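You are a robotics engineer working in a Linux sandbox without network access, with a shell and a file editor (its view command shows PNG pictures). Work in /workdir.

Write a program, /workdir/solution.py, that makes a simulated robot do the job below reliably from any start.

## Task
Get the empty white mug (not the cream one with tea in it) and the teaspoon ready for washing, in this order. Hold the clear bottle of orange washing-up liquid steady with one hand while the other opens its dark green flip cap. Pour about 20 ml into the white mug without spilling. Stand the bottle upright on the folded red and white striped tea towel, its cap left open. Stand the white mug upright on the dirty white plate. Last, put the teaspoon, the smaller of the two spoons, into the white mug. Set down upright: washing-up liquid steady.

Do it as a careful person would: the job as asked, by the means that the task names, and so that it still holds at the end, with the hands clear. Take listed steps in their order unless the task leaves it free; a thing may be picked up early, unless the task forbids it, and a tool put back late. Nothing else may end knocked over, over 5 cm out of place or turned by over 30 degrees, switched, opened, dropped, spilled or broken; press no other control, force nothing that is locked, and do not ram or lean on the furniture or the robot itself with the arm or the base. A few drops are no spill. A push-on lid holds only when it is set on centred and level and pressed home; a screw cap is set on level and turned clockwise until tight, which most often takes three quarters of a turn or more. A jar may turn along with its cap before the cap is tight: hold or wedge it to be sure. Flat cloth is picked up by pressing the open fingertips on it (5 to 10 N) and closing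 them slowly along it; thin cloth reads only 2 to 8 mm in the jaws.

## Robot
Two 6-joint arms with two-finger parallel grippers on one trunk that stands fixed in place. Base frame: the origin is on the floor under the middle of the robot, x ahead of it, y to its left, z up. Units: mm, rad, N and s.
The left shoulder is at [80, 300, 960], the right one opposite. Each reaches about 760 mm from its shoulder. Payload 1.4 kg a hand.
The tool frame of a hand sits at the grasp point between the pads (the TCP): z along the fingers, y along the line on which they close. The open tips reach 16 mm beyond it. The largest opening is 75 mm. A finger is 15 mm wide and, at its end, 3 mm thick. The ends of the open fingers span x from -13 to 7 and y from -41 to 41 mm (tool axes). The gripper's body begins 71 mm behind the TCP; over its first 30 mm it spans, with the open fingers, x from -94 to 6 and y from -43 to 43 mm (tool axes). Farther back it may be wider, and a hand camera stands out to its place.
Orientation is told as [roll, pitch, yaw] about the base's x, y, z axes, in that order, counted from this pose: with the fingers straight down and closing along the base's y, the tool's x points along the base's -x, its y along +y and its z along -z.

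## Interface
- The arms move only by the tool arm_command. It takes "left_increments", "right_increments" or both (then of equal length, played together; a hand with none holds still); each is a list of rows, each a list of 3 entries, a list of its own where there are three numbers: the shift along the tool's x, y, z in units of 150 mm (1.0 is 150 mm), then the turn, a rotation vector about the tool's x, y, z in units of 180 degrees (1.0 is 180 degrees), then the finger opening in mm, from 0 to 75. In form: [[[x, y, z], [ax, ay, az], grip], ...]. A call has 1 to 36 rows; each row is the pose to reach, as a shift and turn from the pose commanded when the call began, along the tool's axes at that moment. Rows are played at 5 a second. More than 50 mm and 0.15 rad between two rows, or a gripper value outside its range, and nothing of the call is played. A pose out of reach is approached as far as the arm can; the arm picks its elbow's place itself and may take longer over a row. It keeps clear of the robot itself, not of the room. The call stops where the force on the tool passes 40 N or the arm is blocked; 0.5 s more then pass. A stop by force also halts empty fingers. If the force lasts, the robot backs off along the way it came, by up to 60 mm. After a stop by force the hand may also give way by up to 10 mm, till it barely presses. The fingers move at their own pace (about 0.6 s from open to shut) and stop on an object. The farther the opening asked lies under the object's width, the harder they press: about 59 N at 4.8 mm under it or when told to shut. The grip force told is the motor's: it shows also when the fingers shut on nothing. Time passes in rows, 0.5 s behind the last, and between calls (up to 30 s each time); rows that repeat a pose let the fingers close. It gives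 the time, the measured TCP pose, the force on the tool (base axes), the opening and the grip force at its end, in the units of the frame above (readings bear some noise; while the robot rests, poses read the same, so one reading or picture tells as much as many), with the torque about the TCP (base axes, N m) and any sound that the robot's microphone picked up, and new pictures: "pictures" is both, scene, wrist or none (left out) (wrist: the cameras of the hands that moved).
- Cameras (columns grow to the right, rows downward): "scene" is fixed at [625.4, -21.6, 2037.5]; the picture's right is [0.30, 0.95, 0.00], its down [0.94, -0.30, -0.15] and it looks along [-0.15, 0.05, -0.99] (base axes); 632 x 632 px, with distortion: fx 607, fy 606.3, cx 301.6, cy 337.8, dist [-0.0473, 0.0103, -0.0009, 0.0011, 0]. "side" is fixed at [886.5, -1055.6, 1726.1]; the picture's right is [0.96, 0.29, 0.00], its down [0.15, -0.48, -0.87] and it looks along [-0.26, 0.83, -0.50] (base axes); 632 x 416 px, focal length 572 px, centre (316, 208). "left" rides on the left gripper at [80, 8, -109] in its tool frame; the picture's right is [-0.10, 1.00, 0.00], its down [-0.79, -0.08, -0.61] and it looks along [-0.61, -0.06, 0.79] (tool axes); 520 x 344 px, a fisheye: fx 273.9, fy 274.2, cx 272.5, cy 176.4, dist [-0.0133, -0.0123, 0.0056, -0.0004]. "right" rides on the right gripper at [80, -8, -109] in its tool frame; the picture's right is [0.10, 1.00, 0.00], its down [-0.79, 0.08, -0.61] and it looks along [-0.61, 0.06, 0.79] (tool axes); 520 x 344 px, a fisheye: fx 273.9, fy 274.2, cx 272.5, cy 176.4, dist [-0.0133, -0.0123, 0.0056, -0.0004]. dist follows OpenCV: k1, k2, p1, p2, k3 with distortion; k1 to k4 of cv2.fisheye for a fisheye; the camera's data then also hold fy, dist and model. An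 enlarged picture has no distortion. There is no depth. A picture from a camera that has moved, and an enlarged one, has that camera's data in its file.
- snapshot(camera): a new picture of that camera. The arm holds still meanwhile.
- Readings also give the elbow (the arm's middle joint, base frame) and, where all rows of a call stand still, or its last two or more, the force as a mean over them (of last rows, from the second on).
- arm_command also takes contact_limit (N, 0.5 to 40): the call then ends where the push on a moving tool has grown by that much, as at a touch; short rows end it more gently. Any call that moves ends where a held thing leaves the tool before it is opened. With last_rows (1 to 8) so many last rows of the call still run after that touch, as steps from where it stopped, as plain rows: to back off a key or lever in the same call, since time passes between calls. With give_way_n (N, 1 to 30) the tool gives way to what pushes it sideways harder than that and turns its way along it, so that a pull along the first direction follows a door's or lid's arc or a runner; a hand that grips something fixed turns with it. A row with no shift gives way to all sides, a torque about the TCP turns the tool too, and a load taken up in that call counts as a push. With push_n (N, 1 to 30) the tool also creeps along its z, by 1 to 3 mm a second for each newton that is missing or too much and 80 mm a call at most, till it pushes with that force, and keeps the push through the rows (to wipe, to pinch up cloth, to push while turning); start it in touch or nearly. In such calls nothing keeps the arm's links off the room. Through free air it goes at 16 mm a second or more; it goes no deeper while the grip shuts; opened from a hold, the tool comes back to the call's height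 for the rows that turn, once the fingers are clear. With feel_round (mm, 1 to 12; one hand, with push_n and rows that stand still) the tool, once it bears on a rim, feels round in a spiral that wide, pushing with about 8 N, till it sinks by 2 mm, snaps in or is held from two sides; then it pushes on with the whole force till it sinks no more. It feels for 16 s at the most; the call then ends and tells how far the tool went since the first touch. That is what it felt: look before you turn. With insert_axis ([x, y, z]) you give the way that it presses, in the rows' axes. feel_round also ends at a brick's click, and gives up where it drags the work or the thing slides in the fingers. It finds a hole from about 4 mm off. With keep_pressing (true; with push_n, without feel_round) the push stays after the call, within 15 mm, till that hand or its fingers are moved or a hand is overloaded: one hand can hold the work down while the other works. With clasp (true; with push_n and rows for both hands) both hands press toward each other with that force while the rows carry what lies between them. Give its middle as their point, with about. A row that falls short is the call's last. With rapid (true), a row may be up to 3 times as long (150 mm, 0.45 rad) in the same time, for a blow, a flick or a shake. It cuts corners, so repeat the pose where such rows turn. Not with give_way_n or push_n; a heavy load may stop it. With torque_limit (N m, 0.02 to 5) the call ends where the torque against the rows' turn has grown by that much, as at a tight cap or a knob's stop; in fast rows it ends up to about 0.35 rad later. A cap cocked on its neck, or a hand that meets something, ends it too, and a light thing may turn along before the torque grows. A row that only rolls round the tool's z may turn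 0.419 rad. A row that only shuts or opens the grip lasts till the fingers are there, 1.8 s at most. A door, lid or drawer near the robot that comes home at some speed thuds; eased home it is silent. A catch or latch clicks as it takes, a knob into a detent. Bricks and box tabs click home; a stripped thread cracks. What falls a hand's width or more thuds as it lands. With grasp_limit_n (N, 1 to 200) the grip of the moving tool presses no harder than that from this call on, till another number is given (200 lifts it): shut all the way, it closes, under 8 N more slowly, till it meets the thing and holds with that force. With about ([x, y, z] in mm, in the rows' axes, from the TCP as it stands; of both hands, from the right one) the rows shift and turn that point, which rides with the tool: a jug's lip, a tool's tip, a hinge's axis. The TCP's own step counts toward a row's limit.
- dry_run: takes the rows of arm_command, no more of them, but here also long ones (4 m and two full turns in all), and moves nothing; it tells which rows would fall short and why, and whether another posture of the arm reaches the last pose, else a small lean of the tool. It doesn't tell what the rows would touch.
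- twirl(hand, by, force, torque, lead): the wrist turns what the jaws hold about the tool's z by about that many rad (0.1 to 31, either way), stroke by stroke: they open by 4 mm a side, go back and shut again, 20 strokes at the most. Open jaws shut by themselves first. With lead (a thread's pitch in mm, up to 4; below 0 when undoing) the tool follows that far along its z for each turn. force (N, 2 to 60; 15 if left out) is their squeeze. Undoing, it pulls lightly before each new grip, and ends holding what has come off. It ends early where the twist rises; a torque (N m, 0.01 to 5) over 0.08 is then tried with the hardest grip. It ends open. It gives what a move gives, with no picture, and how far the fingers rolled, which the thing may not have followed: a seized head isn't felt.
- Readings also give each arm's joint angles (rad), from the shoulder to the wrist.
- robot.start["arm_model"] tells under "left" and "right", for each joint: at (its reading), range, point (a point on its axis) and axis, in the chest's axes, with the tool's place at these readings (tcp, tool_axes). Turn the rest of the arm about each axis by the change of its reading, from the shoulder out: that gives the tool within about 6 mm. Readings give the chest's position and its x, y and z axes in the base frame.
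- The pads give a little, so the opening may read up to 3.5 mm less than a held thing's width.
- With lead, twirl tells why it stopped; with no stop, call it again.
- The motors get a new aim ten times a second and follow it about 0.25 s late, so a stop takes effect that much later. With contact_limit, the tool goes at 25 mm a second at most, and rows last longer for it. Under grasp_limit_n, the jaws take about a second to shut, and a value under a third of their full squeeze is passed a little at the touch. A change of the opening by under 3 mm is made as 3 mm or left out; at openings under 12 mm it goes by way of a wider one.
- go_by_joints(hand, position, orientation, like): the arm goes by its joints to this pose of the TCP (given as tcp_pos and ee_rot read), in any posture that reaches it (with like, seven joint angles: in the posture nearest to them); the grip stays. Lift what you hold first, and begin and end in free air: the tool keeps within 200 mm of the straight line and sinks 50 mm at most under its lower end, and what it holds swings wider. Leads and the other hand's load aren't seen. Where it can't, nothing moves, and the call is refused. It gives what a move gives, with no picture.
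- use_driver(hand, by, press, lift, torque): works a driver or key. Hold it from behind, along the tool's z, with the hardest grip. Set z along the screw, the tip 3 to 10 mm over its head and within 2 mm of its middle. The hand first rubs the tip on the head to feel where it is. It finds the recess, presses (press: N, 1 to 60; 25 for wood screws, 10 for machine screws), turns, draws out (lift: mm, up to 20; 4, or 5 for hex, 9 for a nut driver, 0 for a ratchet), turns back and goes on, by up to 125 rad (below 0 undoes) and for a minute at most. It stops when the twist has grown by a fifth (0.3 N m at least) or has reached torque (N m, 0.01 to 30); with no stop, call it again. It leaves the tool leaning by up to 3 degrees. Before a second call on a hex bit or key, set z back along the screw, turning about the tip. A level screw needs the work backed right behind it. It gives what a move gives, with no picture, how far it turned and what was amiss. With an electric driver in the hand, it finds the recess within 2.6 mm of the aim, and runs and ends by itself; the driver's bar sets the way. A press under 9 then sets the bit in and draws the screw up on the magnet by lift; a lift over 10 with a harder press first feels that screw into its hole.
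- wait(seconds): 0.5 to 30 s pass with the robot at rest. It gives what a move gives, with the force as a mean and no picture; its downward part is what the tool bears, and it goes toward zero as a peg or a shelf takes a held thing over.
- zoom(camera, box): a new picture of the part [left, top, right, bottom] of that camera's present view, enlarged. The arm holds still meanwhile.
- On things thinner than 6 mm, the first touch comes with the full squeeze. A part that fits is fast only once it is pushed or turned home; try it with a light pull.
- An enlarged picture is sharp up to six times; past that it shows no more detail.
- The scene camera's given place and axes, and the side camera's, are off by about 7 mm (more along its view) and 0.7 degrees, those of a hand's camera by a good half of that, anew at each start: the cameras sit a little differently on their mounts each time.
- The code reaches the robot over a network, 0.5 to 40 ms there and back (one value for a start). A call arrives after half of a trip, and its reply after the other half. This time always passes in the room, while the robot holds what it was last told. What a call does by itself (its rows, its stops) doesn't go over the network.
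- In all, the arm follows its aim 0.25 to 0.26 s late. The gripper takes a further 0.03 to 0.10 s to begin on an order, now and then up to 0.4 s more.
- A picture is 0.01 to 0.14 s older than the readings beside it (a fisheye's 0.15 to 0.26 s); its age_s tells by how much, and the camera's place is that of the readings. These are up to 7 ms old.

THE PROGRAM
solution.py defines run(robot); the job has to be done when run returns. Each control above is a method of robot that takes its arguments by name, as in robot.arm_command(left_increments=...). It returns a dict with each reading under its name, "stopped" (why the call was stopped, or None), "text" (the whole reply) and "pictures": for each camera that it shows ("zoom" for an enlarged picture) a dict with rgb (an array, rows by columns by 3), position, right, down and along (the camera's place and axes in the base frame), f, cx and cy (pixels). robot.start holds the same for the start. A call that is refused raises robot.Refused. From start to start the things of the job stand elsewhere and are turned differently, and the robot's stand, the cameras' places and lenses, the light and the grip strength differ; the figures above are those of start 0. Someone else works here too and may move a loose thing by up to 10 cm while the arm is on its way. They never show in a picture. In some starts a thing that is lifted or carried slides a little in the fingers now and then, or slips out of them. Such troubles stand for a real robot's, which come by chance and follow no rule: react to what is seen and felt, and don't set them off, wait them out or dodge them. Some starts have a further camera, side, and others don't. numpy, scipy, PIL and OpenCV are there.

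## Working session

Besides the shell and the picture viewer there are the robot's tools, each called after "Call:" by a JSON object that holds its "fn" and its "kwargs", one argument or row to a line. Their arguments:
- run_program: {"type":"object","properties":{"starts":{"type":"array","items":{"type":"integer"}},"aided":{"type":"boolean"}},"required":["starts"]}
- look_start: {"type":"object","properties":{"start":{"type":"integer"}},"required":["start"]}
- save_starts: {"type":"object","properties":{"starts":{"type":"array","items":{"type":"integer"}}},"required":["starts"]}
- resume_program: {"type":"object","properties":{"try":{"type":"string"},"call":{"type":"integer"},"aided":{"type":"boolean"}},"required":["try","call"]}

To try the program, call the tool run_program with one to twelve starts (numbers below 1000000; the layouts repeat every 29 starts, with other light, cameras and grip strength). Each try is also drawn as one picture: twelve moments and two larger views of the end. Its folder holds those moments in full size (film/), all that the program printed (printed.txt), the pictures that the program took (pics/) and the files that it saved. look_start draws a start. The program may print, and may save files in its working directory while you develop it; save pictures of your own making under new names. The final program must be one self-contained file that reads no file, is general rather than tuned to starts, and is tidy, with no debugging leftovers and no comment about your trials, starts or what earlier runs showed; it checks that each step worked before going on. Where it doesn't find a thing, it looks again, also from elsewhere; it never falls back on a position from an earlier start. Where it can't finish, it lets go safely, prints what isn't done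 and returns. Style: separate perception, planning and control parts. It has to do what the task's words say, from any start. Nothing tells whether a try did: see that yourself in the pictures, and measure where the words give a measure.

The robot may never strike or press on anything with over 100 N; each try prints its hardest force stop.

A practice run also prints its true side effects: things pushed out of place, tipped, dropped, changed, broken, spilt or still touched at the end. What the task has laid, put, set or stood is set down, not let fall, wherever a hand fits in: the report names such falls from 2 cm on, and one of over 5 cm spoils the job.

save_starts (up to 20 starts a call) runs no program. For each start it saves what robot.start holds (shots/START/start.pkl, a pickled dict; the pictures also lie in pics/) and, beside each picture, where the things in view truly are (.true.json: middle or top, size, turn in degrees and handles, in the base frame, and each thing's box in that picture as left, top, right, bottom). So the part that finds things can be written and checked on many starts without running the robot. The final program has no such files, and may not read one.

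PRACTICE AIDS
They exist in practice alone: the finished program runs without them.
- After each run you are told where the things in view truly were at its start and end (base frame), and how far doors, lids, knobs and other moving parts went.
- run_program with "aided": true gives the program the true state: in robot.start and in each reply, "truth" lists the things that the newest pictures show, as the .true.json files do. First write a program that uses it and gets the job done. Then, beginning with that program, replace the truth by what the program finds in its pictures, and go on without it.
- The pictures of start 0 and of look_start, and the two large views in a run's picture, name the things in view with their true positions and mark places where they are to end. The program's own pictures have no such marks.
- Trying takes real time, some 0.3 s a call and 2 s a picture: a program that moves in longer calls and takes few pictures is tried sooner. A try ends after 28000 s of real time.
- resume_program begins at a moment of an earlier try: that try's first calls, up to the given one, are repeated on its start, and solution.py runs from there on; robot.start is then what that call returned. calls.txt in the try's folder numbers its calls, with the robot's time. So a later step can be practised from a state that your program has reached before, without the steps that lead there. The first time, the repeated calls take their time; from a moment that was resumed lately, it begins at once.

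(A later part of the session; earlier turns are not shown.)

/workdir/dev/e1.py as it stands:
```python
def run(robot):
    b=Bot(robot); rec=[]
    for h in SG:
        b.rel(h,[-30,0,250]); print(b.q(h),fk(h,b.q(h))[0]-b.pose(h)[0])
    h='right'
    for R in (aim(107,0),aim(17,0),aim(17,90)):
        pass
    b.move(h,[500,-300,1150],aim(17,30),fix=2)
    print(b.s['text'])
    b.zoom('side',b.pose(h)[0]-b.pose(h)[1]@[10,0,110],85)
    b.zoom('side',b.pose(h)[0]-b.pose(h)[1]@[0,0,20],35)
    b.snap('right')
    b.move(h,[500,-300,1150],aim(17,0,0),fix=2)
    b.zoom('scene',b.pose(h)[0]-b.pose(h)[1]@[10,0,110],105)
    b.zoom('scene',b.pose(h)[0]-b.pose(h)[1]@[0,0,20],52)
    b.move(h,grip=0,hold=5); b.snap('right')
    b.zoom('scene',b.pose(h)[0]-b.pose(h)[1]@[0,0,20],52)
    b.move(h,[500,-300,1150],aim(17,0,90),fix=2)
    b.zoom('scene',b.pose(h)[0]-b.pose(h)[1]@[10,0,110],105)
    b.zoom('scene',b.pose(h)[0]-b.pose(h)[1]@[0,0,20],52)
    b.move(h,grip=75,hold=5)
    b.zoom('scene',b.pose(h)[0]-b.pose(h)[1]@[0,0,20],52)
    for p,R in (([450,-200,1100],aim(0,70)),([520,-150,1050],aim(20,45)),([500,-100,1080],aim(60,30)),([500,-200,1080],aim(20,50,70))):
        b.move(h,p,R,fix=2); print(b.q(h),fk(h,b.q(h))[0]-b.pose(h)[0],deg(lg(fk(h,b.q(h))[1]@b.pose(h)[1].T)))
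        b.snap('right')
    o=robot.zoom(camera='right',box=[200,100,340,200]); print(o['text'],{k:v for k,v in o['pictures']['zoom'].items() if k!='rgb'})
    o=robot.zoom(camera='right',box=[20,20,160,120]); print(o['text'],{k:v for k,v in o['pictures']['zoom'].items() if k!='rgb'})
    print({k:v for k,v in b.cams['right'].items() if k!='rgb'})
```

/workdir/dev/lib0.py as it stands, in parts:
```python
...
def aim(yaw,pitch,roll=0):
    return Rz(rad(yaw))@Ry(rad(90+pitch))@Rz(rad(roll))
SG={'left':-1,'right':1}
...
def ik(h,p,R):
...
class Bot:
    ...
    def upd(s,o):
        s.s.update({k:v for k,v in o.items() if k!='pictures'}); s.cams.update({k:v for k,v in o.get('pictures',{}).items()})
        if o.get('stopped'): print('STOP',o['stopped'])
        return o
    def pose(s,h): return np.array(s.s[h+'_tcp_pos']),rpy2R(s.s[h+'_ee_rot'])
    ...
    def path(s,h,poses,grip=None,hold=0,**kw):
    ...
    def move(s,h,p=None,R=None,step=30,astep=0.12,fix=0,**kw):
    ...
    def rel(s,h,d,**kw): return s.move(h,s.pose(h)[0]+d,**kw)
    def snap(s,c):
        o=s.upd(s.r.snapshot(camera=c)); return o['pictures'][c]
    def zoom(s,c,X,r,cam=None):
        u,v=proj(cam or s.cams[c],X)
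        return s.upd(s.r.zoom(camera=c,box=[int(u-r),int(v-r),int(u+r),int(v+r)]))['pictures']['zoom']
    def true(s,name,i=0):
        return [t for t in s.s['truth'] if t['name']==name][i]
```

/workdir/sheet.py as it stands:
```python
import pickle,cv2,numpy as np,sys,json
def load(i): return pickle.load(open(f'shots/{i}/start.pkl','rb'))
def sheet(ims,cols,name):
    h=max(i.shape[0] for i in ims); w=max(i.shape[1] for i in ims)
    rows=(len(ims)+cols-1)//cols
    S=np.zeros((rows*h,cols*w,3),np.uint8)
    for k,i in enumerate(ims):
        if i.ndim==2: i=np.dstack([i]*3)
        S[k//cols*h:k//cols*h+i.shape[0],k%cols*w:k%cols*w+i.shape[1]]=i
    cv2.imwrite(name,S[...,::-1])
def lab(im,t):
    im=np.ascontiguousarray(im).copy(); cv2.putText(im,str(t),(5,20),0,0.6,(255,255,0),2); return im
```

Call:
{"fn": "run_program", "kwargs": {
  "starts": [0],
  "aided": true
}}

```text
start 0: the program crashed; ended at 11 s after 12 calls; force stops 0; side effects: none; picture: runs/003_start0/film.png
truly, at the start (base frame, mm): washing-up liquid bottle middle [597.0, 171.0, 1007.0], turned -101.0 degrees; flip lid middle [596.0, 171.0, 1118.0], turned to -0.0 degrees (shut 0.0, open 150.0); mug middle [479.0, 218.0, 947.0], turned 23.0 degrees; folded tea towel middle [761.0, 1.0, 908.0], turned 43.0 degrees; side plate middle [517.0, -78.0, 910.0], turned 10.0 degrees; teaspoon middle [453.0, -276.0, 907.0], turned -167.0 degrees; cutlery drawer middle [609.0, 150.0, 754.0], slid to 0.0 (shut 0.0, open 400.0); tumbler middle [600.0, -570.0, 946.0], turned -90.0 degrees; food cupboard door middle [424.0, -351.0, 503.0], turned to 0.0 degrees (shut 0.0, open 100.0); utensil drawer middle [608.0, 150.0, 600.0], slid to 0.0 (shut 0.0, open 400.0); mug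 middle [740.0, -370.0, 947.0], turned -125.0 degrees
truly, at the end (base frame, mm): washing-up liquid bottle middle [597.0, 171.0, 1007.0], turned -101.0 degrees; flip lid middle [596.0, 171.0, 1118.0], turned to -0.0 degrees (shut 0.0, open 150.0); mug middle [479.0, 218.0, 947.0], turned 23.0 degrees; folded tea towel middle [761.0, 1.0, 908.0], turned 43.0 degrees; side plate middle [517.0, -78.0, 910.0], turned 10.0 degrees; teaspoon middle [453.0, -276.0, 907.0], turned -167.0 degrees; mug middle [740.0, -370.0, 947.0], turned -125.0 degrees; mug middle [780.0, -210.0, 947.0], turned -70.0 degrees; tumbler middle [600.0, -570.0, 946.0], turned -90.0 degrees
truly, parts that move: flip lid turns from 0 (shut) to 150 (open) degrees: -0 at the start, -0 to -0 on the way, -0 at the end; cutlery drawer slides from 0 (shut) to 400 (open) mm: 0 at the start, 0 to 0 on the way, 0 at the end; food cupboard door turns from 0 (shut) to 100 (open) degrees: 0 at the start, 0 to 0 on the way, 0 at the end; utensil drawer slides from 0 (shut) to 400 (open) mm: 0 at the start, 0 to 0 on the way, 0 at the end
2, -2.7] op 74.9 0.1
[ 0.01  0.02  1.6   1.53  1.58 -0.  ] [ 0.54 -0.04 -0.05]
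3.5 right -> [ 275.7 -301.7 1134.2] err [  12.4    0.3 -102.8] [-0.    0.63 -0.11] F [-0.6, 0.2, -2.1] op 74.9 0.1
[-0.01  0.02  1.6   1.53  1.57 -0.01] [0.59 0.   0.15]
6.0 right -> [ 500. -300. 1150.] err [-2.5  1.2  9. ] [-0.04 -0.72 -0.03] F [-3.8, 0.8, -2.2] op 74.9 0.0
6.8 right -> [ 500. -300. 1150.] err [ 0.1  0.6 -0.2] [ 0.06 -0.39 -0.08] F [-2.9, 1.5, -2.7] op 74.9 0.1
7.5 right -> [ 500. -300. 1150.] err [ 0.7  0.1 -2.9] [-0.25  0.11  0.36] F [-5.4, 1.6, -6.7] op 74.9 0.2
t: 7.5
left_tcp_pos: [286.7, 299.4, 1031.6]
left_ee_rot: [0.005, 0.009, -0.009]
left_force: [0.4, 0.4, -1.2]
left_wrist_torque: [0.0, 0.01, 0.01]
left_opening: 74.9
left_gripper_force: 0.0
left_joint angles: [0.007, 0.021, 0.0, 1.602, 1.529, 1.576, -0.002]
left_elbow: [85.0, 300.1, 1224.0]
right_tcp_pos: [500.7, -299.9, 1147.1]
right_ee_rot: [-0.007, -1.044, 0.309]
right_force: [-5.4, 1.6, -6.7]
right_wrist_torque: [-0.04, -0.12, -0.03]
right_opening: 74.9
right_gripper_force: 0.2
right_joint angles: [-0.11, 0.023, 0.0, 1.445, 0.667, 1.22, -0.218]
right_elbow: [86.0, -303.2, 1224.0]
right joints allow a turn about the tool's z of: [2.269, -1.745]
chest position: [0.0, -0.1, 960.0]
chest axes: [[1.0, 0.0, 0.0], [0.0, 1.0, 0.0], [0.0, 0.0, 1.0]]
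9.1 right -> [ 500. -300. 1150.] err [ 3.4 -2.1 -2.8] [-0.14  0.89 -0.44] F [4.8, 0.2, 2.4] op 74.9 0.0
9.8 right -> [ 500. -300. 1150.] err [-1.4  1.1  0.4] [ 0.15 -0.23  0.19] F [3.8, 0.0, 2.0] op 74.9 0.1
10.5 right -> [ 500. -300. 1150.] err [-1.6  0.2 -0.2] [ 0.13 -0.1   0.25] F [-0.2, 1.3, -0.7] op 74.9 0.1
Traceback (most recent call last):
  File "solution.py", line 96, in run
    b.zoom('scene',b.pose(h)[0]-b.pose(h)[1]@[10,0,110],105)
    ~~~~~~^^^^^^^^^^^^^^^^^^^^^^^^^^^^^^^^^^^^^^^^^^^^^^^^^^
  File "solution.py", line 80, in zoom
    return s.upd(s.r.zoom(camera=c,box=[int(u-r),int(v-r),int(u+r),int(v+r)]))['pictures']['zoom']
                 ~~~~~~~~^^^^^^^^^^^^^^^^^^^^^^^^^^^^^^^^^^^^^^^^^^^^^^^^^^^^
Refused: -51 is not a number from 0 to 632
```

```bash
cd /workdir; python3 - <<'E'
s=open('dev/lib0.py').read()
s=s.replace("""        return s.upd(s.r.zoom(camera=c,box=[int(u-r),int(v-r),int(u+r),int(v+r)]))""","""        H,W=s.cams[c]['rgb'].shape[:2]; rv_=r*H/W; u=np.clip(u,r,W-r); v=np.clip(v,rv_,H-rv_)
        return s.upd(s.r.zoom(camera=c,box=[int(u-r),int(v-rv_),int(u+r),int(v+rv_)]))""")
open('dev/lib0.py','w').write(s)
s=open('dev/e1.py').read()
s=s.replace("[500,-300,1150]","[500,-150,1150]").replace("[-30,0,250]","[-30,0,140]").replace("-b.pose(h)[1]@[10,0,110],85","-b.pose(h)[1]@[10,0,110],130").replace("@[0,0,20],35","@[0,0,20],52")
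open('dev/e1.py','w').write(s)
E
cat dev/lib0.py dev/e1.py > solution.py
cat > pics.py <<'E'
import sys,glob,os
from sheet import *
d=sys.argv[1]
if not os.path.isdir(d): d=sorted(glob.glob('runs/'+d+'*'))[-1]
cols=int(sys.argv[2]); fs=sorted(glob.glob(d+'/pics/*.png'))
fs=[f for f in fs if not os.path.basename(f).startswith('000')]
sel=sys.argv[3:] 
if sel:
    out=[]
    for x in sel:
        if ':' in x: a,b=x.split(':'); out+=[f for f in fs if int(a or 0)<=int(os.path.basename(f).split('_')[0])<=int(b or 9999)]
        else: out+=[f for f in fs if x in os.path.basename(f)]
    fs=out
ims=[lab(cv2.imread(f)[...,::-1],os.path.basename(f)[:-4]) for f in fs]
print(len(ims)); sheet(ims,cols,'view/a.png')
im=cv2.imread('view/a.png'); s=min(1,1900/max(im.shape[:2])); cv2.imwrite('view/a.png',cv2.resize(im,None,fx=s,fy=s,interpolation=cv2.INTER_AREA))
E
```

```text
(no output)
```

Call:
{"fn": "run_program", "kwargs": {
  "starts": [0],
  "aided": true
}}

```text
start 0: the program ran to its end; ended at 36 s after 41 calls; force stops 0; side effects: none; picture: runs/004_start0/film.png
truly, at the start (base frame, mm): washing-up liquid bottle middle [597.0, 171.0, 1007.0], turned -101.0 degrees; flip lid middle [596.0, 171.0, 1118.0], turned to -0.0 degrees (shut 0.0, open 150.0); mug middle [479.0, 218.0, 947.0], turned 23.0 degrees; folded tea towel middle [761.0, 1.0, 908.0], turned 43.0 degrees; side plate middle [517.0, -78.0, 910.0], turned 10.0 degrees; teaspoon middle [453.0, -276.0, 907.0], turned -167.0 degrees; cutlery drawer middle [609.0, 150.0, 754.0], slid to 0.0 (shut 0.0, open 400.0); tumbler middle [600.0, -570.0, 946.0], turned -90.0 degrees; food cupboard door middle [424.0, -351.0, 503.0], turned to 0.0 degrees (shut 0.0, open 100.0);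 utensil drawer middle [608.0, 150.0, 600.0], slid to 0.0 (shut 0.0, open 400.0); mug middle [740.0, -370.0, 947.0], turned -125.0 degrees
truly, at the end (base frame, mm): washing-up liquid bottle middle [597.0, 171.0, 1007.0], turned -101.0 degrees; flip lid middle [596.0, 171.0, 1118.0], turned to -0.0 degrees (shut 0.0, open 150.0); mug middle [479.0, 218.0, 947.0], turned 23.0 degrees; folded tea towel middle [761.0, 1.0, 908.0], turned 43.0 degrees; side plate middle [517.0, -78.0, 910.0], turned 10.0 degrees; teaspoon middle [453.0, -276.0, 907.0], turned -167.0 degrees; mug middle [780.0, -210.0, 947.0], turned -70.0 degrees; mug middle [740.0, -370.0, 947.0], turned -125.0 degrees; tumbler middle [600.0, -570.0, 946.0], turned -90.0 degrees; kettle switch middle [903.0, -325.0, 938.0], turned to 0.0 degrees (shut 0.0, open 14.0)
truly, parts that move: flip lid turns from 0 (shut) to 150 (open) degrees: -0 at the start, -0 to -0 on the way, -0 at the end; cutlery drawer slides from 0 (shut) to 400 (open) mm: 0 at the start, 0 to 0 on the way, 0 at the end; food cupboard door turns from 0 (shut) to 100 (open) degrees: 0 at the start, 0 to 0 on the way, 0 at the end; utensil drawer slides from 0 (shut) to 400 (open) mm: 0 at the start, 0 to 0 on the way, 0 at the end; kettle switch turns from 0 (shut) to 14 (open) degrees: 0 at the start, 0 to 0 on the way, 0 at the end
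 1.9] op 0.0 45.2
19.6 right -> [ 500.3 -150.1 1150.3] err [ 0.2 -0.5 -0.5] [ 0.11  0.21 -0.  ] F [0.0, 0.1, 1.2] op 74.5 0.0
23.1 right -> [ 450. -200. 1100.] err [3.3 2.6 0.1] [ 6.35 -2.6  -3.11] F [-2.3, -0.6, -2.6] op 74.5 0.0
23.8 right -> [ 450. -200. 1100.] err [ 2.1  2.3 -3.6] [ 5.17 -1.97 -2.41] F [-8.8, -3.8, -8.0] op 74.5 0.1
24.6 right -> [ 450. -200. 1100.] err [ 2.4  1.9 -5.2] [ 4.43 -2.04 -2.29] F [1.9, 0.3, 2.1] op 74.5 0.0
[0.24 0.48 0.74 1.53 1.6  0.28] [-0.23 -0.24  0.27] [-0.07  0.03  0.  ]
26.2 right -> [ 520. -150. 1050.] err [ 1.2 -3.2 -2.9] [-0.36  0.75 -0.49] F [-0.5, 0.0, -1.4] op 74.5 0.1
26.9 right -> [ 520. -150. 1050.] err [ 0.   0.  -0.9] [0.01 0.21 0.25] F [5.1, 0.4, 3.6] op 74.5 0.1
27.7 right -> [ 520. -150. 1050.] err [-0.1  0.5 -0.1] [-0.01  0.02  0.28] F [5.2, 1.6, 2.4] op 74.5 0.0
[ 0.31  0.29  1.37  0.7   1.54 -0.03] [ 0.15 -0.62  0.2 ] [-0.03 -0.08 -0.07]
29.6 right -> [ 500. -100. 1080.] err [-5.1  4.1  3.4] [-0.03 -0.73 -0.07] F [-3.4, 0.5, -2.4] op 74.5 0.0
30.3 right -> [ 500. -100. 1080.] err [ 0.6 -0.1  3.3] [ 0.04 -0.48  0.1 ] F [-5.2, -0.2, -3.4] op 74.5 0.1
31.1 right -> [ 500. -100. 1080.] err [ 0.6 -0.2  3. ] [ 0.04 -0.48 -0.02] F [4.8, 1.6, 3.6] op 74.5 0.0
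[ 0.24  0.24  1.44  0.58  0.9  -0.48] [0.12 0.14 0.05] [ 0.05 -0.    0.06]
34.6 right -> [ 500. -200. 1080.] err [ 0.1  1.4 -3.5] [0.27 0.18 1.02] F [-3.0, 0.6, -1.4] op 74.5 0.0
35.3 right -> [ 500. -200. 1080.] err [ 1.3 -1.  -1.4] [-0.22  0.17  0.04] F [-5.3, -1.0, -4.4] op 74.5 0.0
36.1 right -> [ 500. -200. 1080.] err [ 0.7  0.2 -0.9] [-0.22  0.17  0.16] F [-0.3, 0.2, -0.7] op 74.5 0.0
[0.08 0.21 1.38 0.88 1.4  1.01] [ 0.05 -0.29  0.07] [ 0.   -0.03 -0.05]
3.53 times; it has an f, cx and cy of its own {'position': array([ 384.7, -164.8, 1140.1]), 'right': array([0.5 , 0.65, 0.58]), 'down': array([ 0.12, -0.71,  0.69]), 'along': array([ 0.86, -0.28, -0.44]), 'f': 966.5, 'cx': 269.6, 'cy': 359.0, 'age_s': 0.18}
1.48 times; it has an f, cx and cy of its own {'position': array([ 384.7, -164.7, 1140.1]), 'right': array([0.5 , 0.65, 0.58]), 'down': array([ 0.12, -0.71,  0.69]), 'along': array([ 0.86, -0.28, -0.44]), 'f': 406.3, 'cx': 700.2, 'cy': 521.5, 'age_s': 0.2}
{'position': array([ 384.7, -164.9, 1140. ]), 'right': array([0.5 , 0.65, 0.58]), 'down': array([ 0.12, -0.71,  0.69]), 'along': array([ 0.86, -0.28, -0.44]), 'f': 273.9, 'cx': 272.5, 'cy': 176.4, 'fy': 274.2, 'dist': array([-0.01, -0.01,  0.01, -0.  ]), 'model': 'fisheye', 'age_s': 0.193}
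```

```bash
cd /workdir; grep -v '^[a-z_ ]*: ' runs/004*/printed.txt | head -40; python3 pics.py 004 4
```

```text
1.6 left -> [ 275.7  299.9 1024.8] err [-1.3 -0.1 -3.4] [ 0.01  0.74 -0.11] F [-0.7, -0.4, -3.5] op 74.9 0.1
[ 0.01 -0.03  1.7   1.49  1.58 -0.  ] [ 0.4   0.08 -0.36]
3.1 right -> [ 275.7 -301.7 1024.2] err [ 0.   0.  -2.8] [-0.    0.8  -0.11] F [-1.2, 0.6, -3.5] op 74.9 0.1
[-0.01 -0.02  1.69  1.49  1.57 -0.01] [ 0.46  0.37 -0.22]
5.6 right -> [ 500. -150. 1150.] err [-3.6 -0.5  4.2] [ 0.03 -0.1  -0.1 ] F [-3.8, -2.5, -2.4] op 74.9 0.0
6.3 right -> [ 500. -150. 1150.] err [0.1 0.3 3.9] [ 0.18 -0.59 -0.1 ] F [-0.9, -0.6, 2.2] op 74.9 0.1
7.1 right -> [ 500. -150. 1150.] err [1.3 0.2 2.1] [ 0.07 -0.51  0.04] F [-3.0, -1.3, -2.4] op 74.9 0.0
right joints allow a turn about the tool's z of: [2.094, -2.094]
8.7 right -> [ 500. -150. 1150.] err [ 2.8  0.4 -7. ] [-0.28  0.98 -0.1 ] F [4.9, 0.4, 2.2] op 74.9 0.1
9.4 right -> [ 500. -150. 1150.] err [-0.4 -0.7  1.1] [-0.01  0.    0.13] F [4.2, 1.1, 0.2] op 74.9 0.1
10.1 right -> [ 500. -150. 1150.] err [-0.5  0.3  1.5] [ 0.08 -0.14  0.02] F [2.6, 0.2, 0.7] op 74.9 0.0
12.5 right -> [ 499.5 -149.7 1151.5] err [ 0.   0.1 -1. ] [ 0.02 -0.06 -0.06] F [3.4, 0.3, 2.0] op 0.0 44.5
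15.9 right -> [ 500. -150. 1150.] err [-2.3  1.8  4.8] [-0.54 -0.6   0.29] F [0.6, 1.3, 1.8] op 0.0 43.8
16.6 right -> [ 500. -150. 1150.] err [-0.6 -0.4  0.7] [-0.04 -0.26  0.18] F [0.3, 1.6, 2.1] op 0.0 44.4
17.4 right -> [ 500. -150. 1150.] err [ 0.3 -0.1  0.3] [-0.06 -0.21 -0.22] F [0.2, 0.7, 1.9] op 0.0 45.2
19.6 right -> [ 500.3 -150.1 1150.3] err [ 0.2 -0.5 -0.5] [ 0.11  0.21 -0.  ] F [0.0, 0.1, 1.2] op 74.5 0.0
23.1 right -> [ 450. -200. 1100.] err [3.3 2.6 0.1] [ 6.35 -2.6  -3.11] F [-2.3, -0.6, -2.6] op 74.5 0.0
23.8 right -> [ 450. -200. 1100.] err [ 2.1  2.3 -3.6] [ 5.17 -1.97 -2.41] F [-8.8, -3.8, -8.0] op 74.5 0.1
24.6 right -> [ 450. -200. 1100.] err [ 2.4  1.9 -5.2] [ 4.43 -2.04 -2.29] F [1.9, 0.3, 2.1] op 74.5 0.0
[0.24 0.48 0.74 1.53 1.6  0.28] [-0.23 -0.24  0.27] [-0.07  0.03  0.  ]
26.2 right -> [ 520. -150. 1050.] err [ 1.2 -3.2 -2.9] [-0.36  0.75 -0.49] F [-0.5, 0.0, -1.4] op 74.5 0.1
26.9 right -> [ 520. -150. 1050.] err [ 0.   0.  -0.9] [0.01 0.21 0.25] F [5.1, 0.4, 3.6] op 74.5 0.1
27.7 right -> [ 520. -150. 1050.] err [-0.1  0.5 -0.1] [-0.01  0.02  0.28] F [5.2, 1.6, 2.4] op 74.5 0.0
[ 0.31  0.29  1.37  0.7   1.54 -0.03] [ 0.15 -0.62  0.2 ] [-0.03 -0.08 -0.07]
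29.6 right -> [ 500. -100. 1080.] err [-5.1  4.1  3.4] [-0.03 -0.73 -0.07] F [-3.4, 0.5, -2.4] op 74.5 0.0
30.3 right -> [ 500. -100. 1080.] err [ 0.6 -0.1  3.3] [ 0.04 -0.48  0.1 ] F [-5.2, -0.2, -3.4] op 74.5 0.1
31.1 right -> [ 500. -100. 1080.] err [ 0.6 -0.2  3. ] [ 0.04 -0.48 -0.02] F [4.8, 1.6, 3.6] op 74.5 0.0
[ 0.24  0.24  1.44  0.58  0.9  -0.48] [0.12 0.14 0.05] [ 0.05 -0.    0.06]
34.6 right -> [ 500. -200. 1080.] err [ 0.1  1.4 -3.5] [0.27 0.18 1.02] F [-3.0, 0.6, -1.4] op 74.5 0.0
35.3 right -> [ 500. -200. 1080.] err [ 1.3 -1.  -1.4] [-0.22  0.17  0.04] F [-5.3, -1.0, -4.4] op 74.5 0.0
36.1 right -> [ 500. -200. 1080.] err [ 0.7  0.2 -0.9] [-0.22  0.17  0.16] F [-0.3, 0.2, -0.7] op 74.5 0.0
[0.08 0.21 1.38 0.88 1.4  1.01] [ 0.05 -0.29  0.07] [ 0.   -0.03 -0.05]
3.53 times; it has an f, cx and cy of its own {'position': array([ 384.7, -164.8, 1140.1]), 'right': array([0.5 , 0.65, 0.58]), 'down': array([ 0.12, -0.71,  0.69]), 'along': array([ 0.86, -0.28, -0.44]), 'f': 966.5, 'cx': 269.6, 'cy': 359.0, 'age_s': 0.18}
1.48 times; it has an f, cx and cy of its own {'position': array([ 384.7, -164.7, 1140.1]), 'right': array([0.5 , 0.65, 0.58]), 'down': array([ 0.12, -0.71,  0.69]), 'along': array([ 0.86, -0.28, -0.44]), 'f': 406.3, 'cx': 700.2, 'cy': 521.5, 'age_s': 0.2}
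{'position': array([ 384.7, -164.9, 1140. ]), 'right': array([0.5 , 0.65, 0.58]), 'down': array([ 0.12, -0.71,  0.69]), 'along': array([ 0.86, -0.28, -0.44]), 'f': 273.9, 'cx': 272.5, 'cy': 176.4, 'fy': 274.2, 'dist': array([-0.01, -0.01,  0.01, -0.  ]), 'model': 'fisheye', 'age_s': 0.193}
16
```

View /workdir/view/a.png

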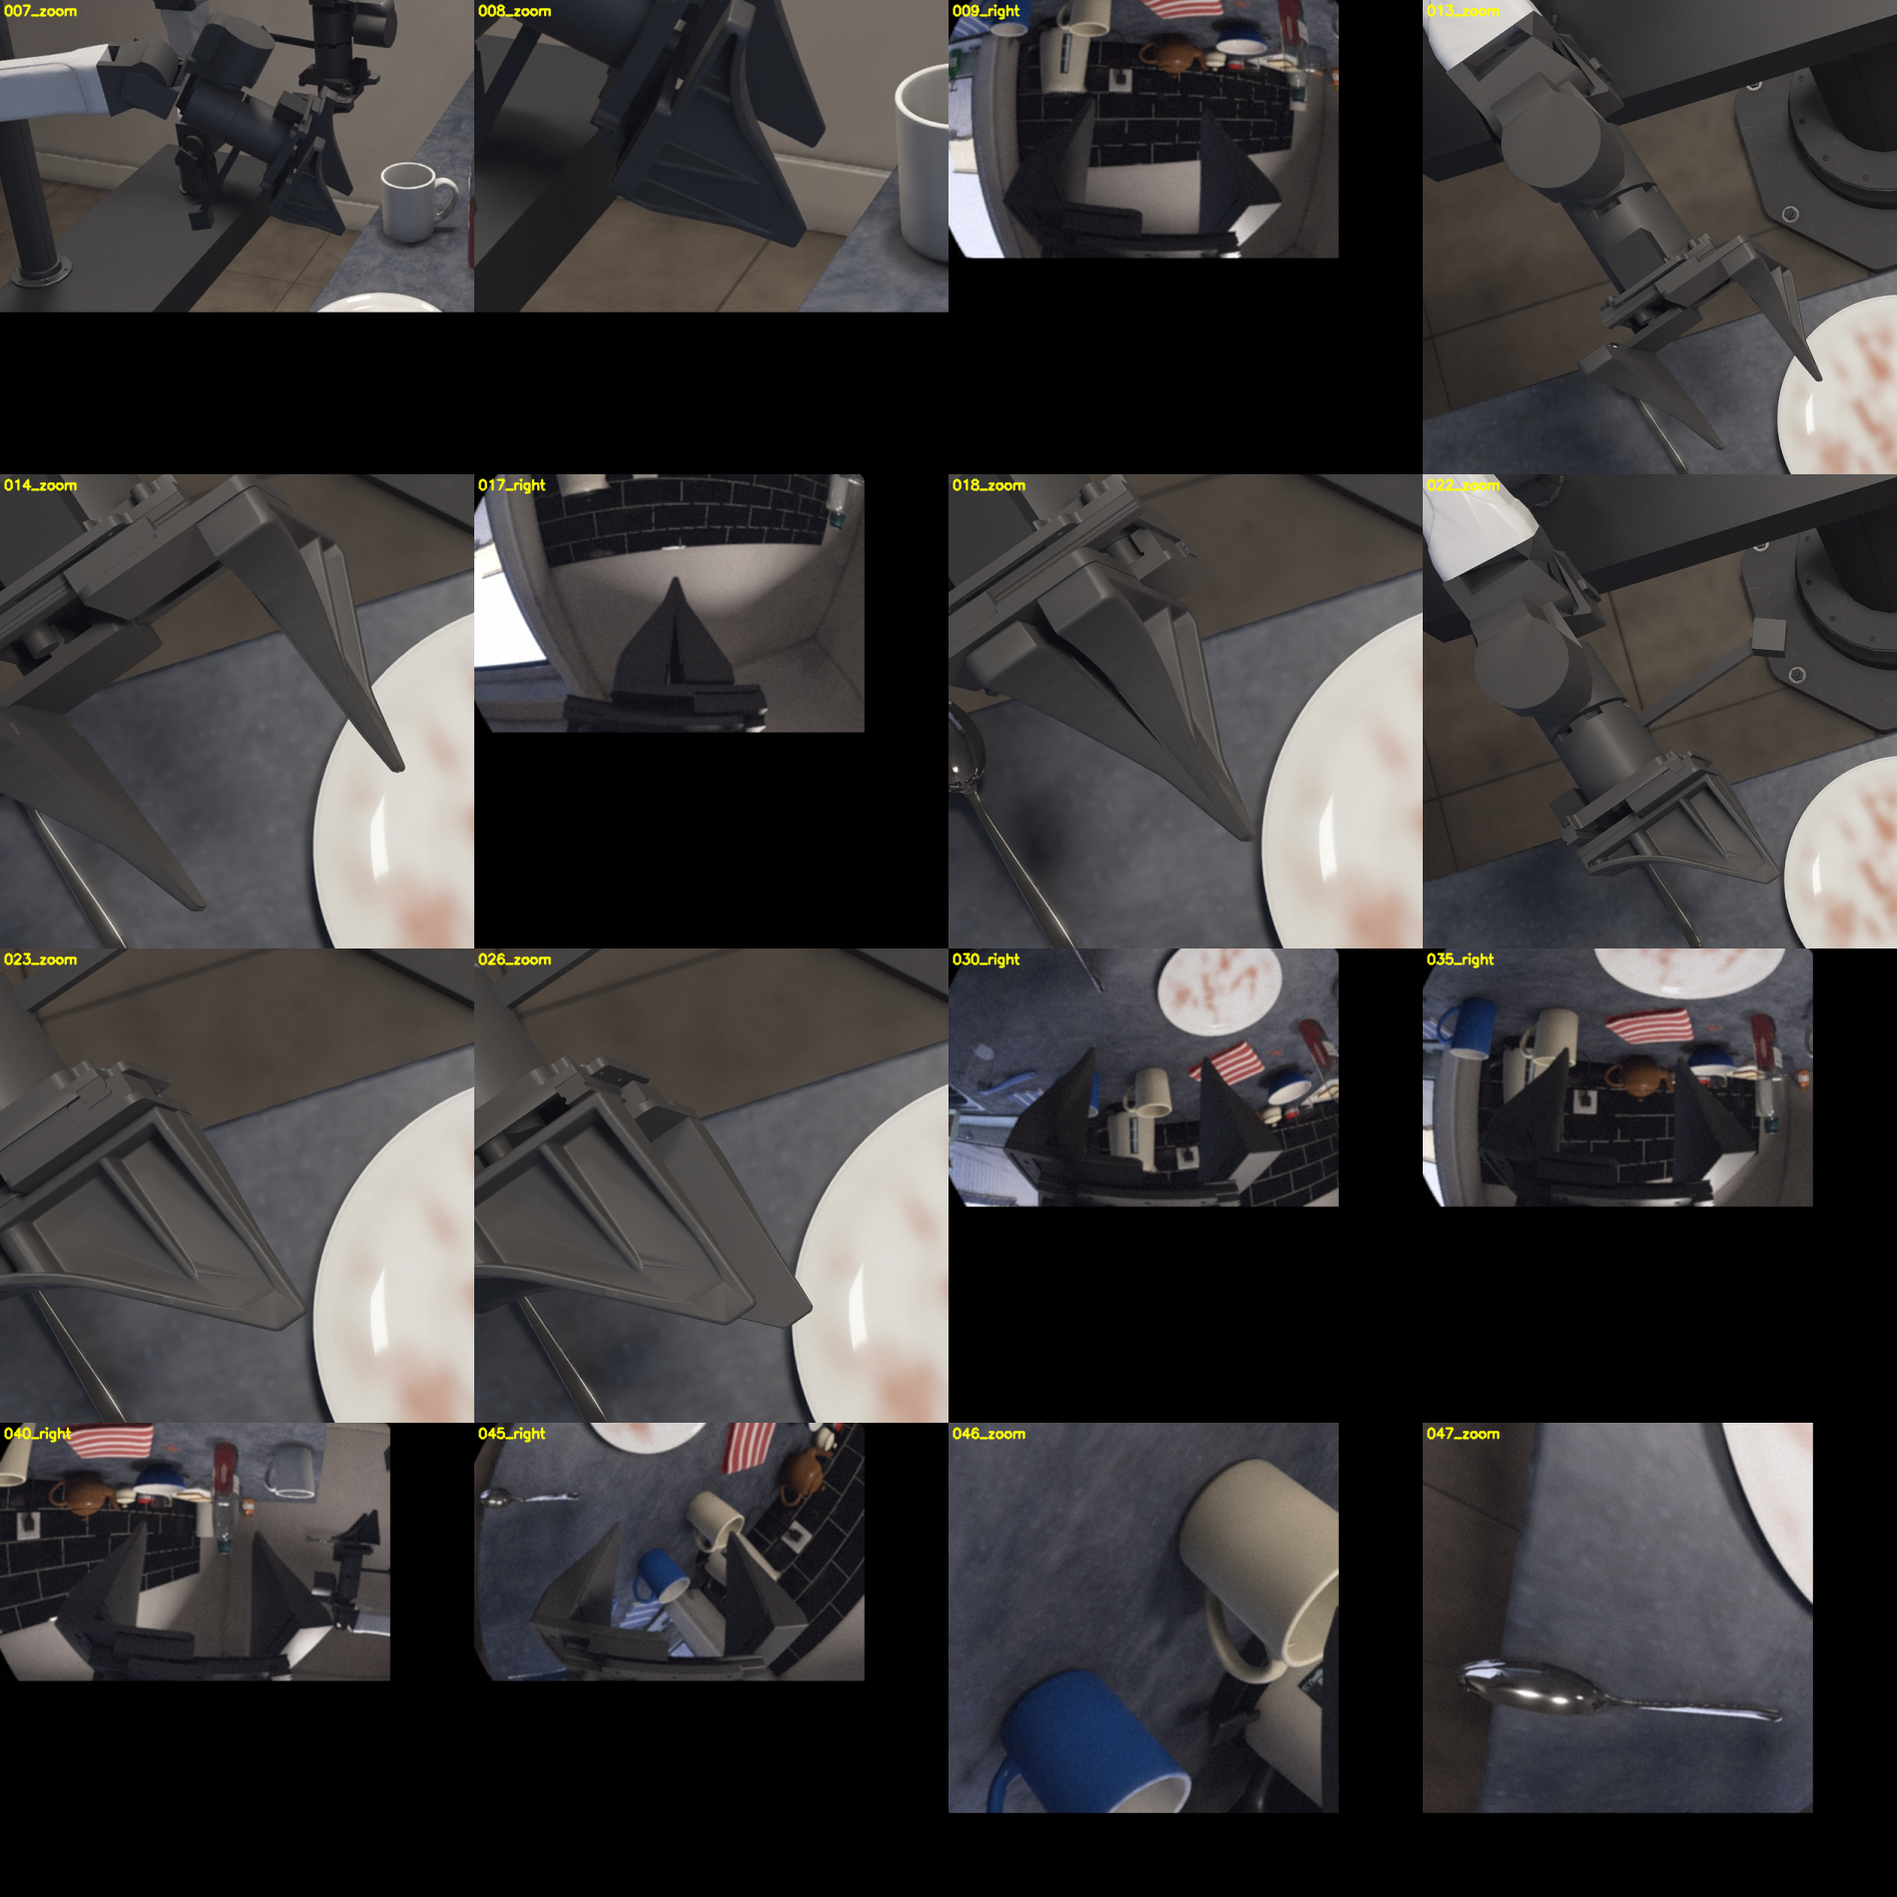

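```bash
cd /workdir; python3 -c "
exec(open('dev/lib0.py').read())
def t(h,p,R):
    q,m,r=ik(h,np.array(p,float),R); return f'{m:5.2f}/{r:4.0f}'
for z in (980,1010,1040):
  print(z,[t('right',[597,171,z],aim(79,p)) for p in (0,10,20,30,40)])
print([t('left',[580,174,1145],aim(-11,p,r)) for p in (0,10,20) for r in (90,-90)])
print([t('left',[520,0,1145],aim(-45,p,r)) for p in (0,10,20) for r in (90,-90)])
for yaw in (30,45,60,80):
  for p in (0,-15):
    print(yaw,p,[t('right',[520,80,1100],aim(yaw,p,r)) for r in (-150,-130,-110,-90,0,90,110,130,150)])
print(aim(0,0,90))
"
```

```text
980 [' 0.68/  15', ' 0.21/  -3', ' 0.21/ -29', ' 0.21/ -60', ' 0.21/ -94']
1010 [' 0.60/  10', ' 0.21/ -10', ' 0.21/ -38', ' 0.21/ -70', ' 0.21/-105']
1040 [' 0.44/   3', ' 0.21/ -19', ' 0.21/ -48', ' 0.21/ -82', ' 0.21/-117']
[' 0.49/ 180', ' 0.49/ 185', ' 0.52/ 153', ' 0.50/ 157', ' 0.55/ 118', ' 0.51/ 122']
[' 0.49/ 178', ' 0.49/ 156', ' 0.46/ 150', ' 0.56/ 129', ' 0.43/ 116', ' 0.63/  96']
30 0 ['-0.56/ 156', '-0.21/ 150', ' 0.14/ 144', ' 0.49/ 138', ' 1.05/ 130', ' 0.49/ 156', ' 0.14/ 161', '-0.21/ 165', '-0.56/ 166']
30 -15 ['-0.63/ 151', '-0.29/ 149', ' 0.06/ 148', ' 0.40/ 148', ' 0.54/ 159', ' 0.40/ 168', ' 0.17/ 166', '-0.17/ 164', '-0.51/ 161']
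45 0 ['-0.56/ 166', '-0.21/ 164', ' 0.14/ 160', ' 0.49/ 154', ' 1.04/ 132', ' 0.49/ 144', ' 0.14/ 150', '-0.21/ 155', '-0.56/ 160']
45 -15 ['-0.54/ 161', '-0.20/ 163', ' 0.15/ 164', ' 0.41/ 165', ' 0.54/ 161', ' 0.43/ 154', ' 0.08/ 154', '-0.26/ 154', '-0.60/ 155']
60 0 ['-0.56/ 160', '-0.21/ 162', ' 0.14/ 161', ' 0.49/ 156', ' 1.05/ 120', ' 0.49/ 118', ' 0.14/ 124', '-0.21/ 132', '-0.56/ 141']
60 -15 ['-0.44/ 156', '-0.10/ 162', ' 0.25/ 166', ' 0.38/ 168', ' 0.53/ 148', ' 0.33/ 128', '-0.02/ 129', '-0.36/ 132', '-0.70/ 136']
80 0 ['-0.56/ 131', '-0.21/ 137', ' 0.14/ 139', ' 0.49/ 136', ' 0.60/  87', ' 0.49/  70', ' 0.14/  76', '-0.21/  86', '-0.56/  98']
80 -15 ['-0.26/ 128', ' 0.09/ 138', ' 0.26/ 145', ' 0.30/ 147', ' 0.46/ 110', ' 0.13/  77', '-0.22/  79', '-0.56/  85', '-0.89/  94']
[[ 0. -0.  1.]
 [ 1.  0.  0.]
 [-0.  1.  0.]]
```

```bash
cd /workdir; cat > dev/e2.py <<'E'
def run(robot):
    b=Bot(robot)
    B=np.array(b.true('washing-up liquid bottle')['centre']); yaw=46
    for h in SG: b.rel(h,[-30,0,140])
    b.move('right',[330,-260,1100],aim(20,40))
    b.move('left',[330,260,1130],aim(-20,40))
    R=aim(yaw,5); G=np.array([B[0],B[1],1030])
    b.move('right',G-R[:,2]*100,R,fix=1)
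    b.snap('right')
    b.move('right',G+R[:,2]*12,R,fix=1,step=15)
    b.snap('right'); b.zoom('scene',G+[0,0,50],52)
    b.move('right',grip=0,hold=6,grasp_limit_n=30)
    b.snap('right'); b.zoom('scene',G+[0,0,50],52)
    print(b.true('washing-up liquid bottle'),b.true('flip lid'))
    L=b.true('flip lid'); C=np.array(L['centre']); 
    R=aim(-44,0,90)
    tip=np.array([C[0],C[1],1106])-R[:,2]*40
    b.move('left',tip-R@[-3,-37.5,16],R,fix=2)
    b.snap('left'); b.zoom('left',C,80); b.zoom('scene',C,52); b.zoom('side',C,52)
E
cat dev/lib0.py dev/e2.py > solution.py
```

```text
(no output)
```

Call:
{"fn": "run_program", "kwargs": {
  "starts": [14],
  "aided": true
}}

```text
start 14: the program ran to its end; ended at 21 s after 20 calls; force stops 0; side effects: washing up liquid is still touched; picture: runs/005_start14/film.png
truly, at the start (base frame, mm): washing-up liquid bottle middle [520.0, -44.0, 1007.0], turned -134.0 degrees; flip lid middle [519.0, -43.0, 1118.0], turned to -0.0 degrees (shut 0.0, open 150.0); mug middle [485.0, 294.0, 947.0], turned -163.0 degrees; folded tea towel middle [777.0, -106.0, 908.0], turned -33.0 degrees; side plate middle [530.0, -220.0, 910.0], turned -90.0 degrees; teaspoon middle [467.0, -366.0, 907.0], turned 173.0 degrees; cutlery drawer middle [609.0, 50.0, 754.0], slid to 0.0 (shut 0.0, open 400.0); food cupboard door middle [424.0, -451.0, 503.0], turned to 0.0 degrees (shut 0.0, open 100.0)
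truly, at the end (base frame, mm): washing-up liquid bottle middle [518.0, -43.0, 1007.0], turned -134.0 degrees; flip lid middle [517.0, -41.0, 1118.0], turned to -0.0 degrees (shut 0.0, open 150.0); mug middle [485.0, 294.0, 947.0], turned -163.0 degrees; folded tea towel middle [777.0, -106.0, 908.0], turned -33.0 degrees; side plate middle [530.0, -220.0, 910.0], turned -90.0 degrees; teaspoon middle [467.0, -366.0, 907.0], turned 173.0 degrees; cutlery drawer middle [609.0, 50.0, 754.0], slid to 0.0 (shut 0.0, open 400.0); cereal bowl middle [815.0, 115.0, 934.0], turned -90.0 degrees; mug middle [780.0, -310.0, 947.0], turned -70.0 degrees; spoon middle [755.0, 235.0, 909.0], turned -16.0 degrees
truly, parts that move: flip lid turns from 0 (shut) to 150 (open) degrees: -0 at the start, -0 to -0 on the way, -0 at the end; cutlery drawer slides from 0 (shut) to 400 (open) mm: 0 at the start, 0 to 0 on the way, 0 at the end; food cupboard door turns from 0 (shut) to 100 (open) degrees: 0 at the start, 0 to 0 on the way, 0 at the end
1.6 left -> [ 275.7  298.9 1023.6] err [ 0.4  0.  -3.1] [-0.05  0.69  0.11] F [-1.6, 0.2, -2.4] op 75.0 0.1
3.1 right -> [ 275.2 -300.2 1024. ] err [-0.6  0.4 -2.6] [0.   0.69 0.11] F [0.7, -1.0, -3.7] op 75.0 0.0
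5.3 right -> [ 330. -260. 1100.] err [-0.5 -0.3  2.3] [ 0.02 -0.26 -0.21] F [1.7, -0.9, 6.1] op 75.0 0.1
7.5 left -> [ 330.  260. 1130.] err [-2.3  0.5  2.8] [ 0.14 -0.38  0.03] F [0.6, -1.1, 1.3] op 75.0 0.0
9.4 right -> [ 450.8  -115.66 1038.72] err [ 3.5  -2.64  6.98] [ 0.15 -0.92 -0.2 ] F [0.3, 0.7, 2.4] op 75.0 0.1
10.1 right -> [ 450.8  -115.66 1038.72] err [-1.4   2.06 -0.32] [-0.22  0.06  0.19] F [-0.2, -0.3, 1.8] op 75.0 0.2
12.3 right -> [ 528.3   -35.4  1028.95] err [-2.8  -2.   -2.85] [-0.42  0.09  0.3 ] F [-6.0, -2.4, 0.4] op 75.0 0.0
13.0 right -> [ 528.3   -35.4  1028.95] err [-0.7   0.9  -0.35] [ 0.13  0.01 -0.11] F [-3.6, -2.0, -0.2] op 75.0 0.0
16.2 right -> [ 527.6  -34.5 1028.6] err [ 3.3 -2.2  0.3] [ 0.19 -0.13 -0.92] F [-2.2, -1.3, 0.1] op 44.6 27.7
{'name': 'washing-up liquid bottle', 'centre': [518.0, -43.0, 1007.0], 'size': [82.0, 46.0, 214.0], 'yaw': -134.0, 'tilt': 0, 'foot_top_z': [900.0, 1114.0]} {'name': 'flip lid', 'centre': [517.0, -41.0, 1118.0], 'handles': [[507.0, -32.0, 1120.0]], 'moves': 'turns', 'axis': [0.7, 0.72, 0.0], 'pivot': [527.0, -52.0, 1114.0], 'now': -0.0, 'shut_open': [0.0, 150.0]}
20.0 left -> [ 478.8     0.06 1143.5 ] err [-3.5   1.44 -0.9 ] [0.07 0.32 0.1 ] F [-5.7, 3.9, -1.4] op 75.0 0.1
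20.7 left -> [ 478.8     0.06 1143.5 ] err [ 0.1  -0.06  0.  ] [-0.05  0.19  0.1 ] F [-2.0, 1.3, -0.6] op 75.0 0.0
```

```bash
cd /workdir; python3 pics.py 005 3; tail -3 runs/005*/calls.txt
```

```text
9
18 20.8 s zoom
19 20.8 s zoom
20 20.8 s zoom
```

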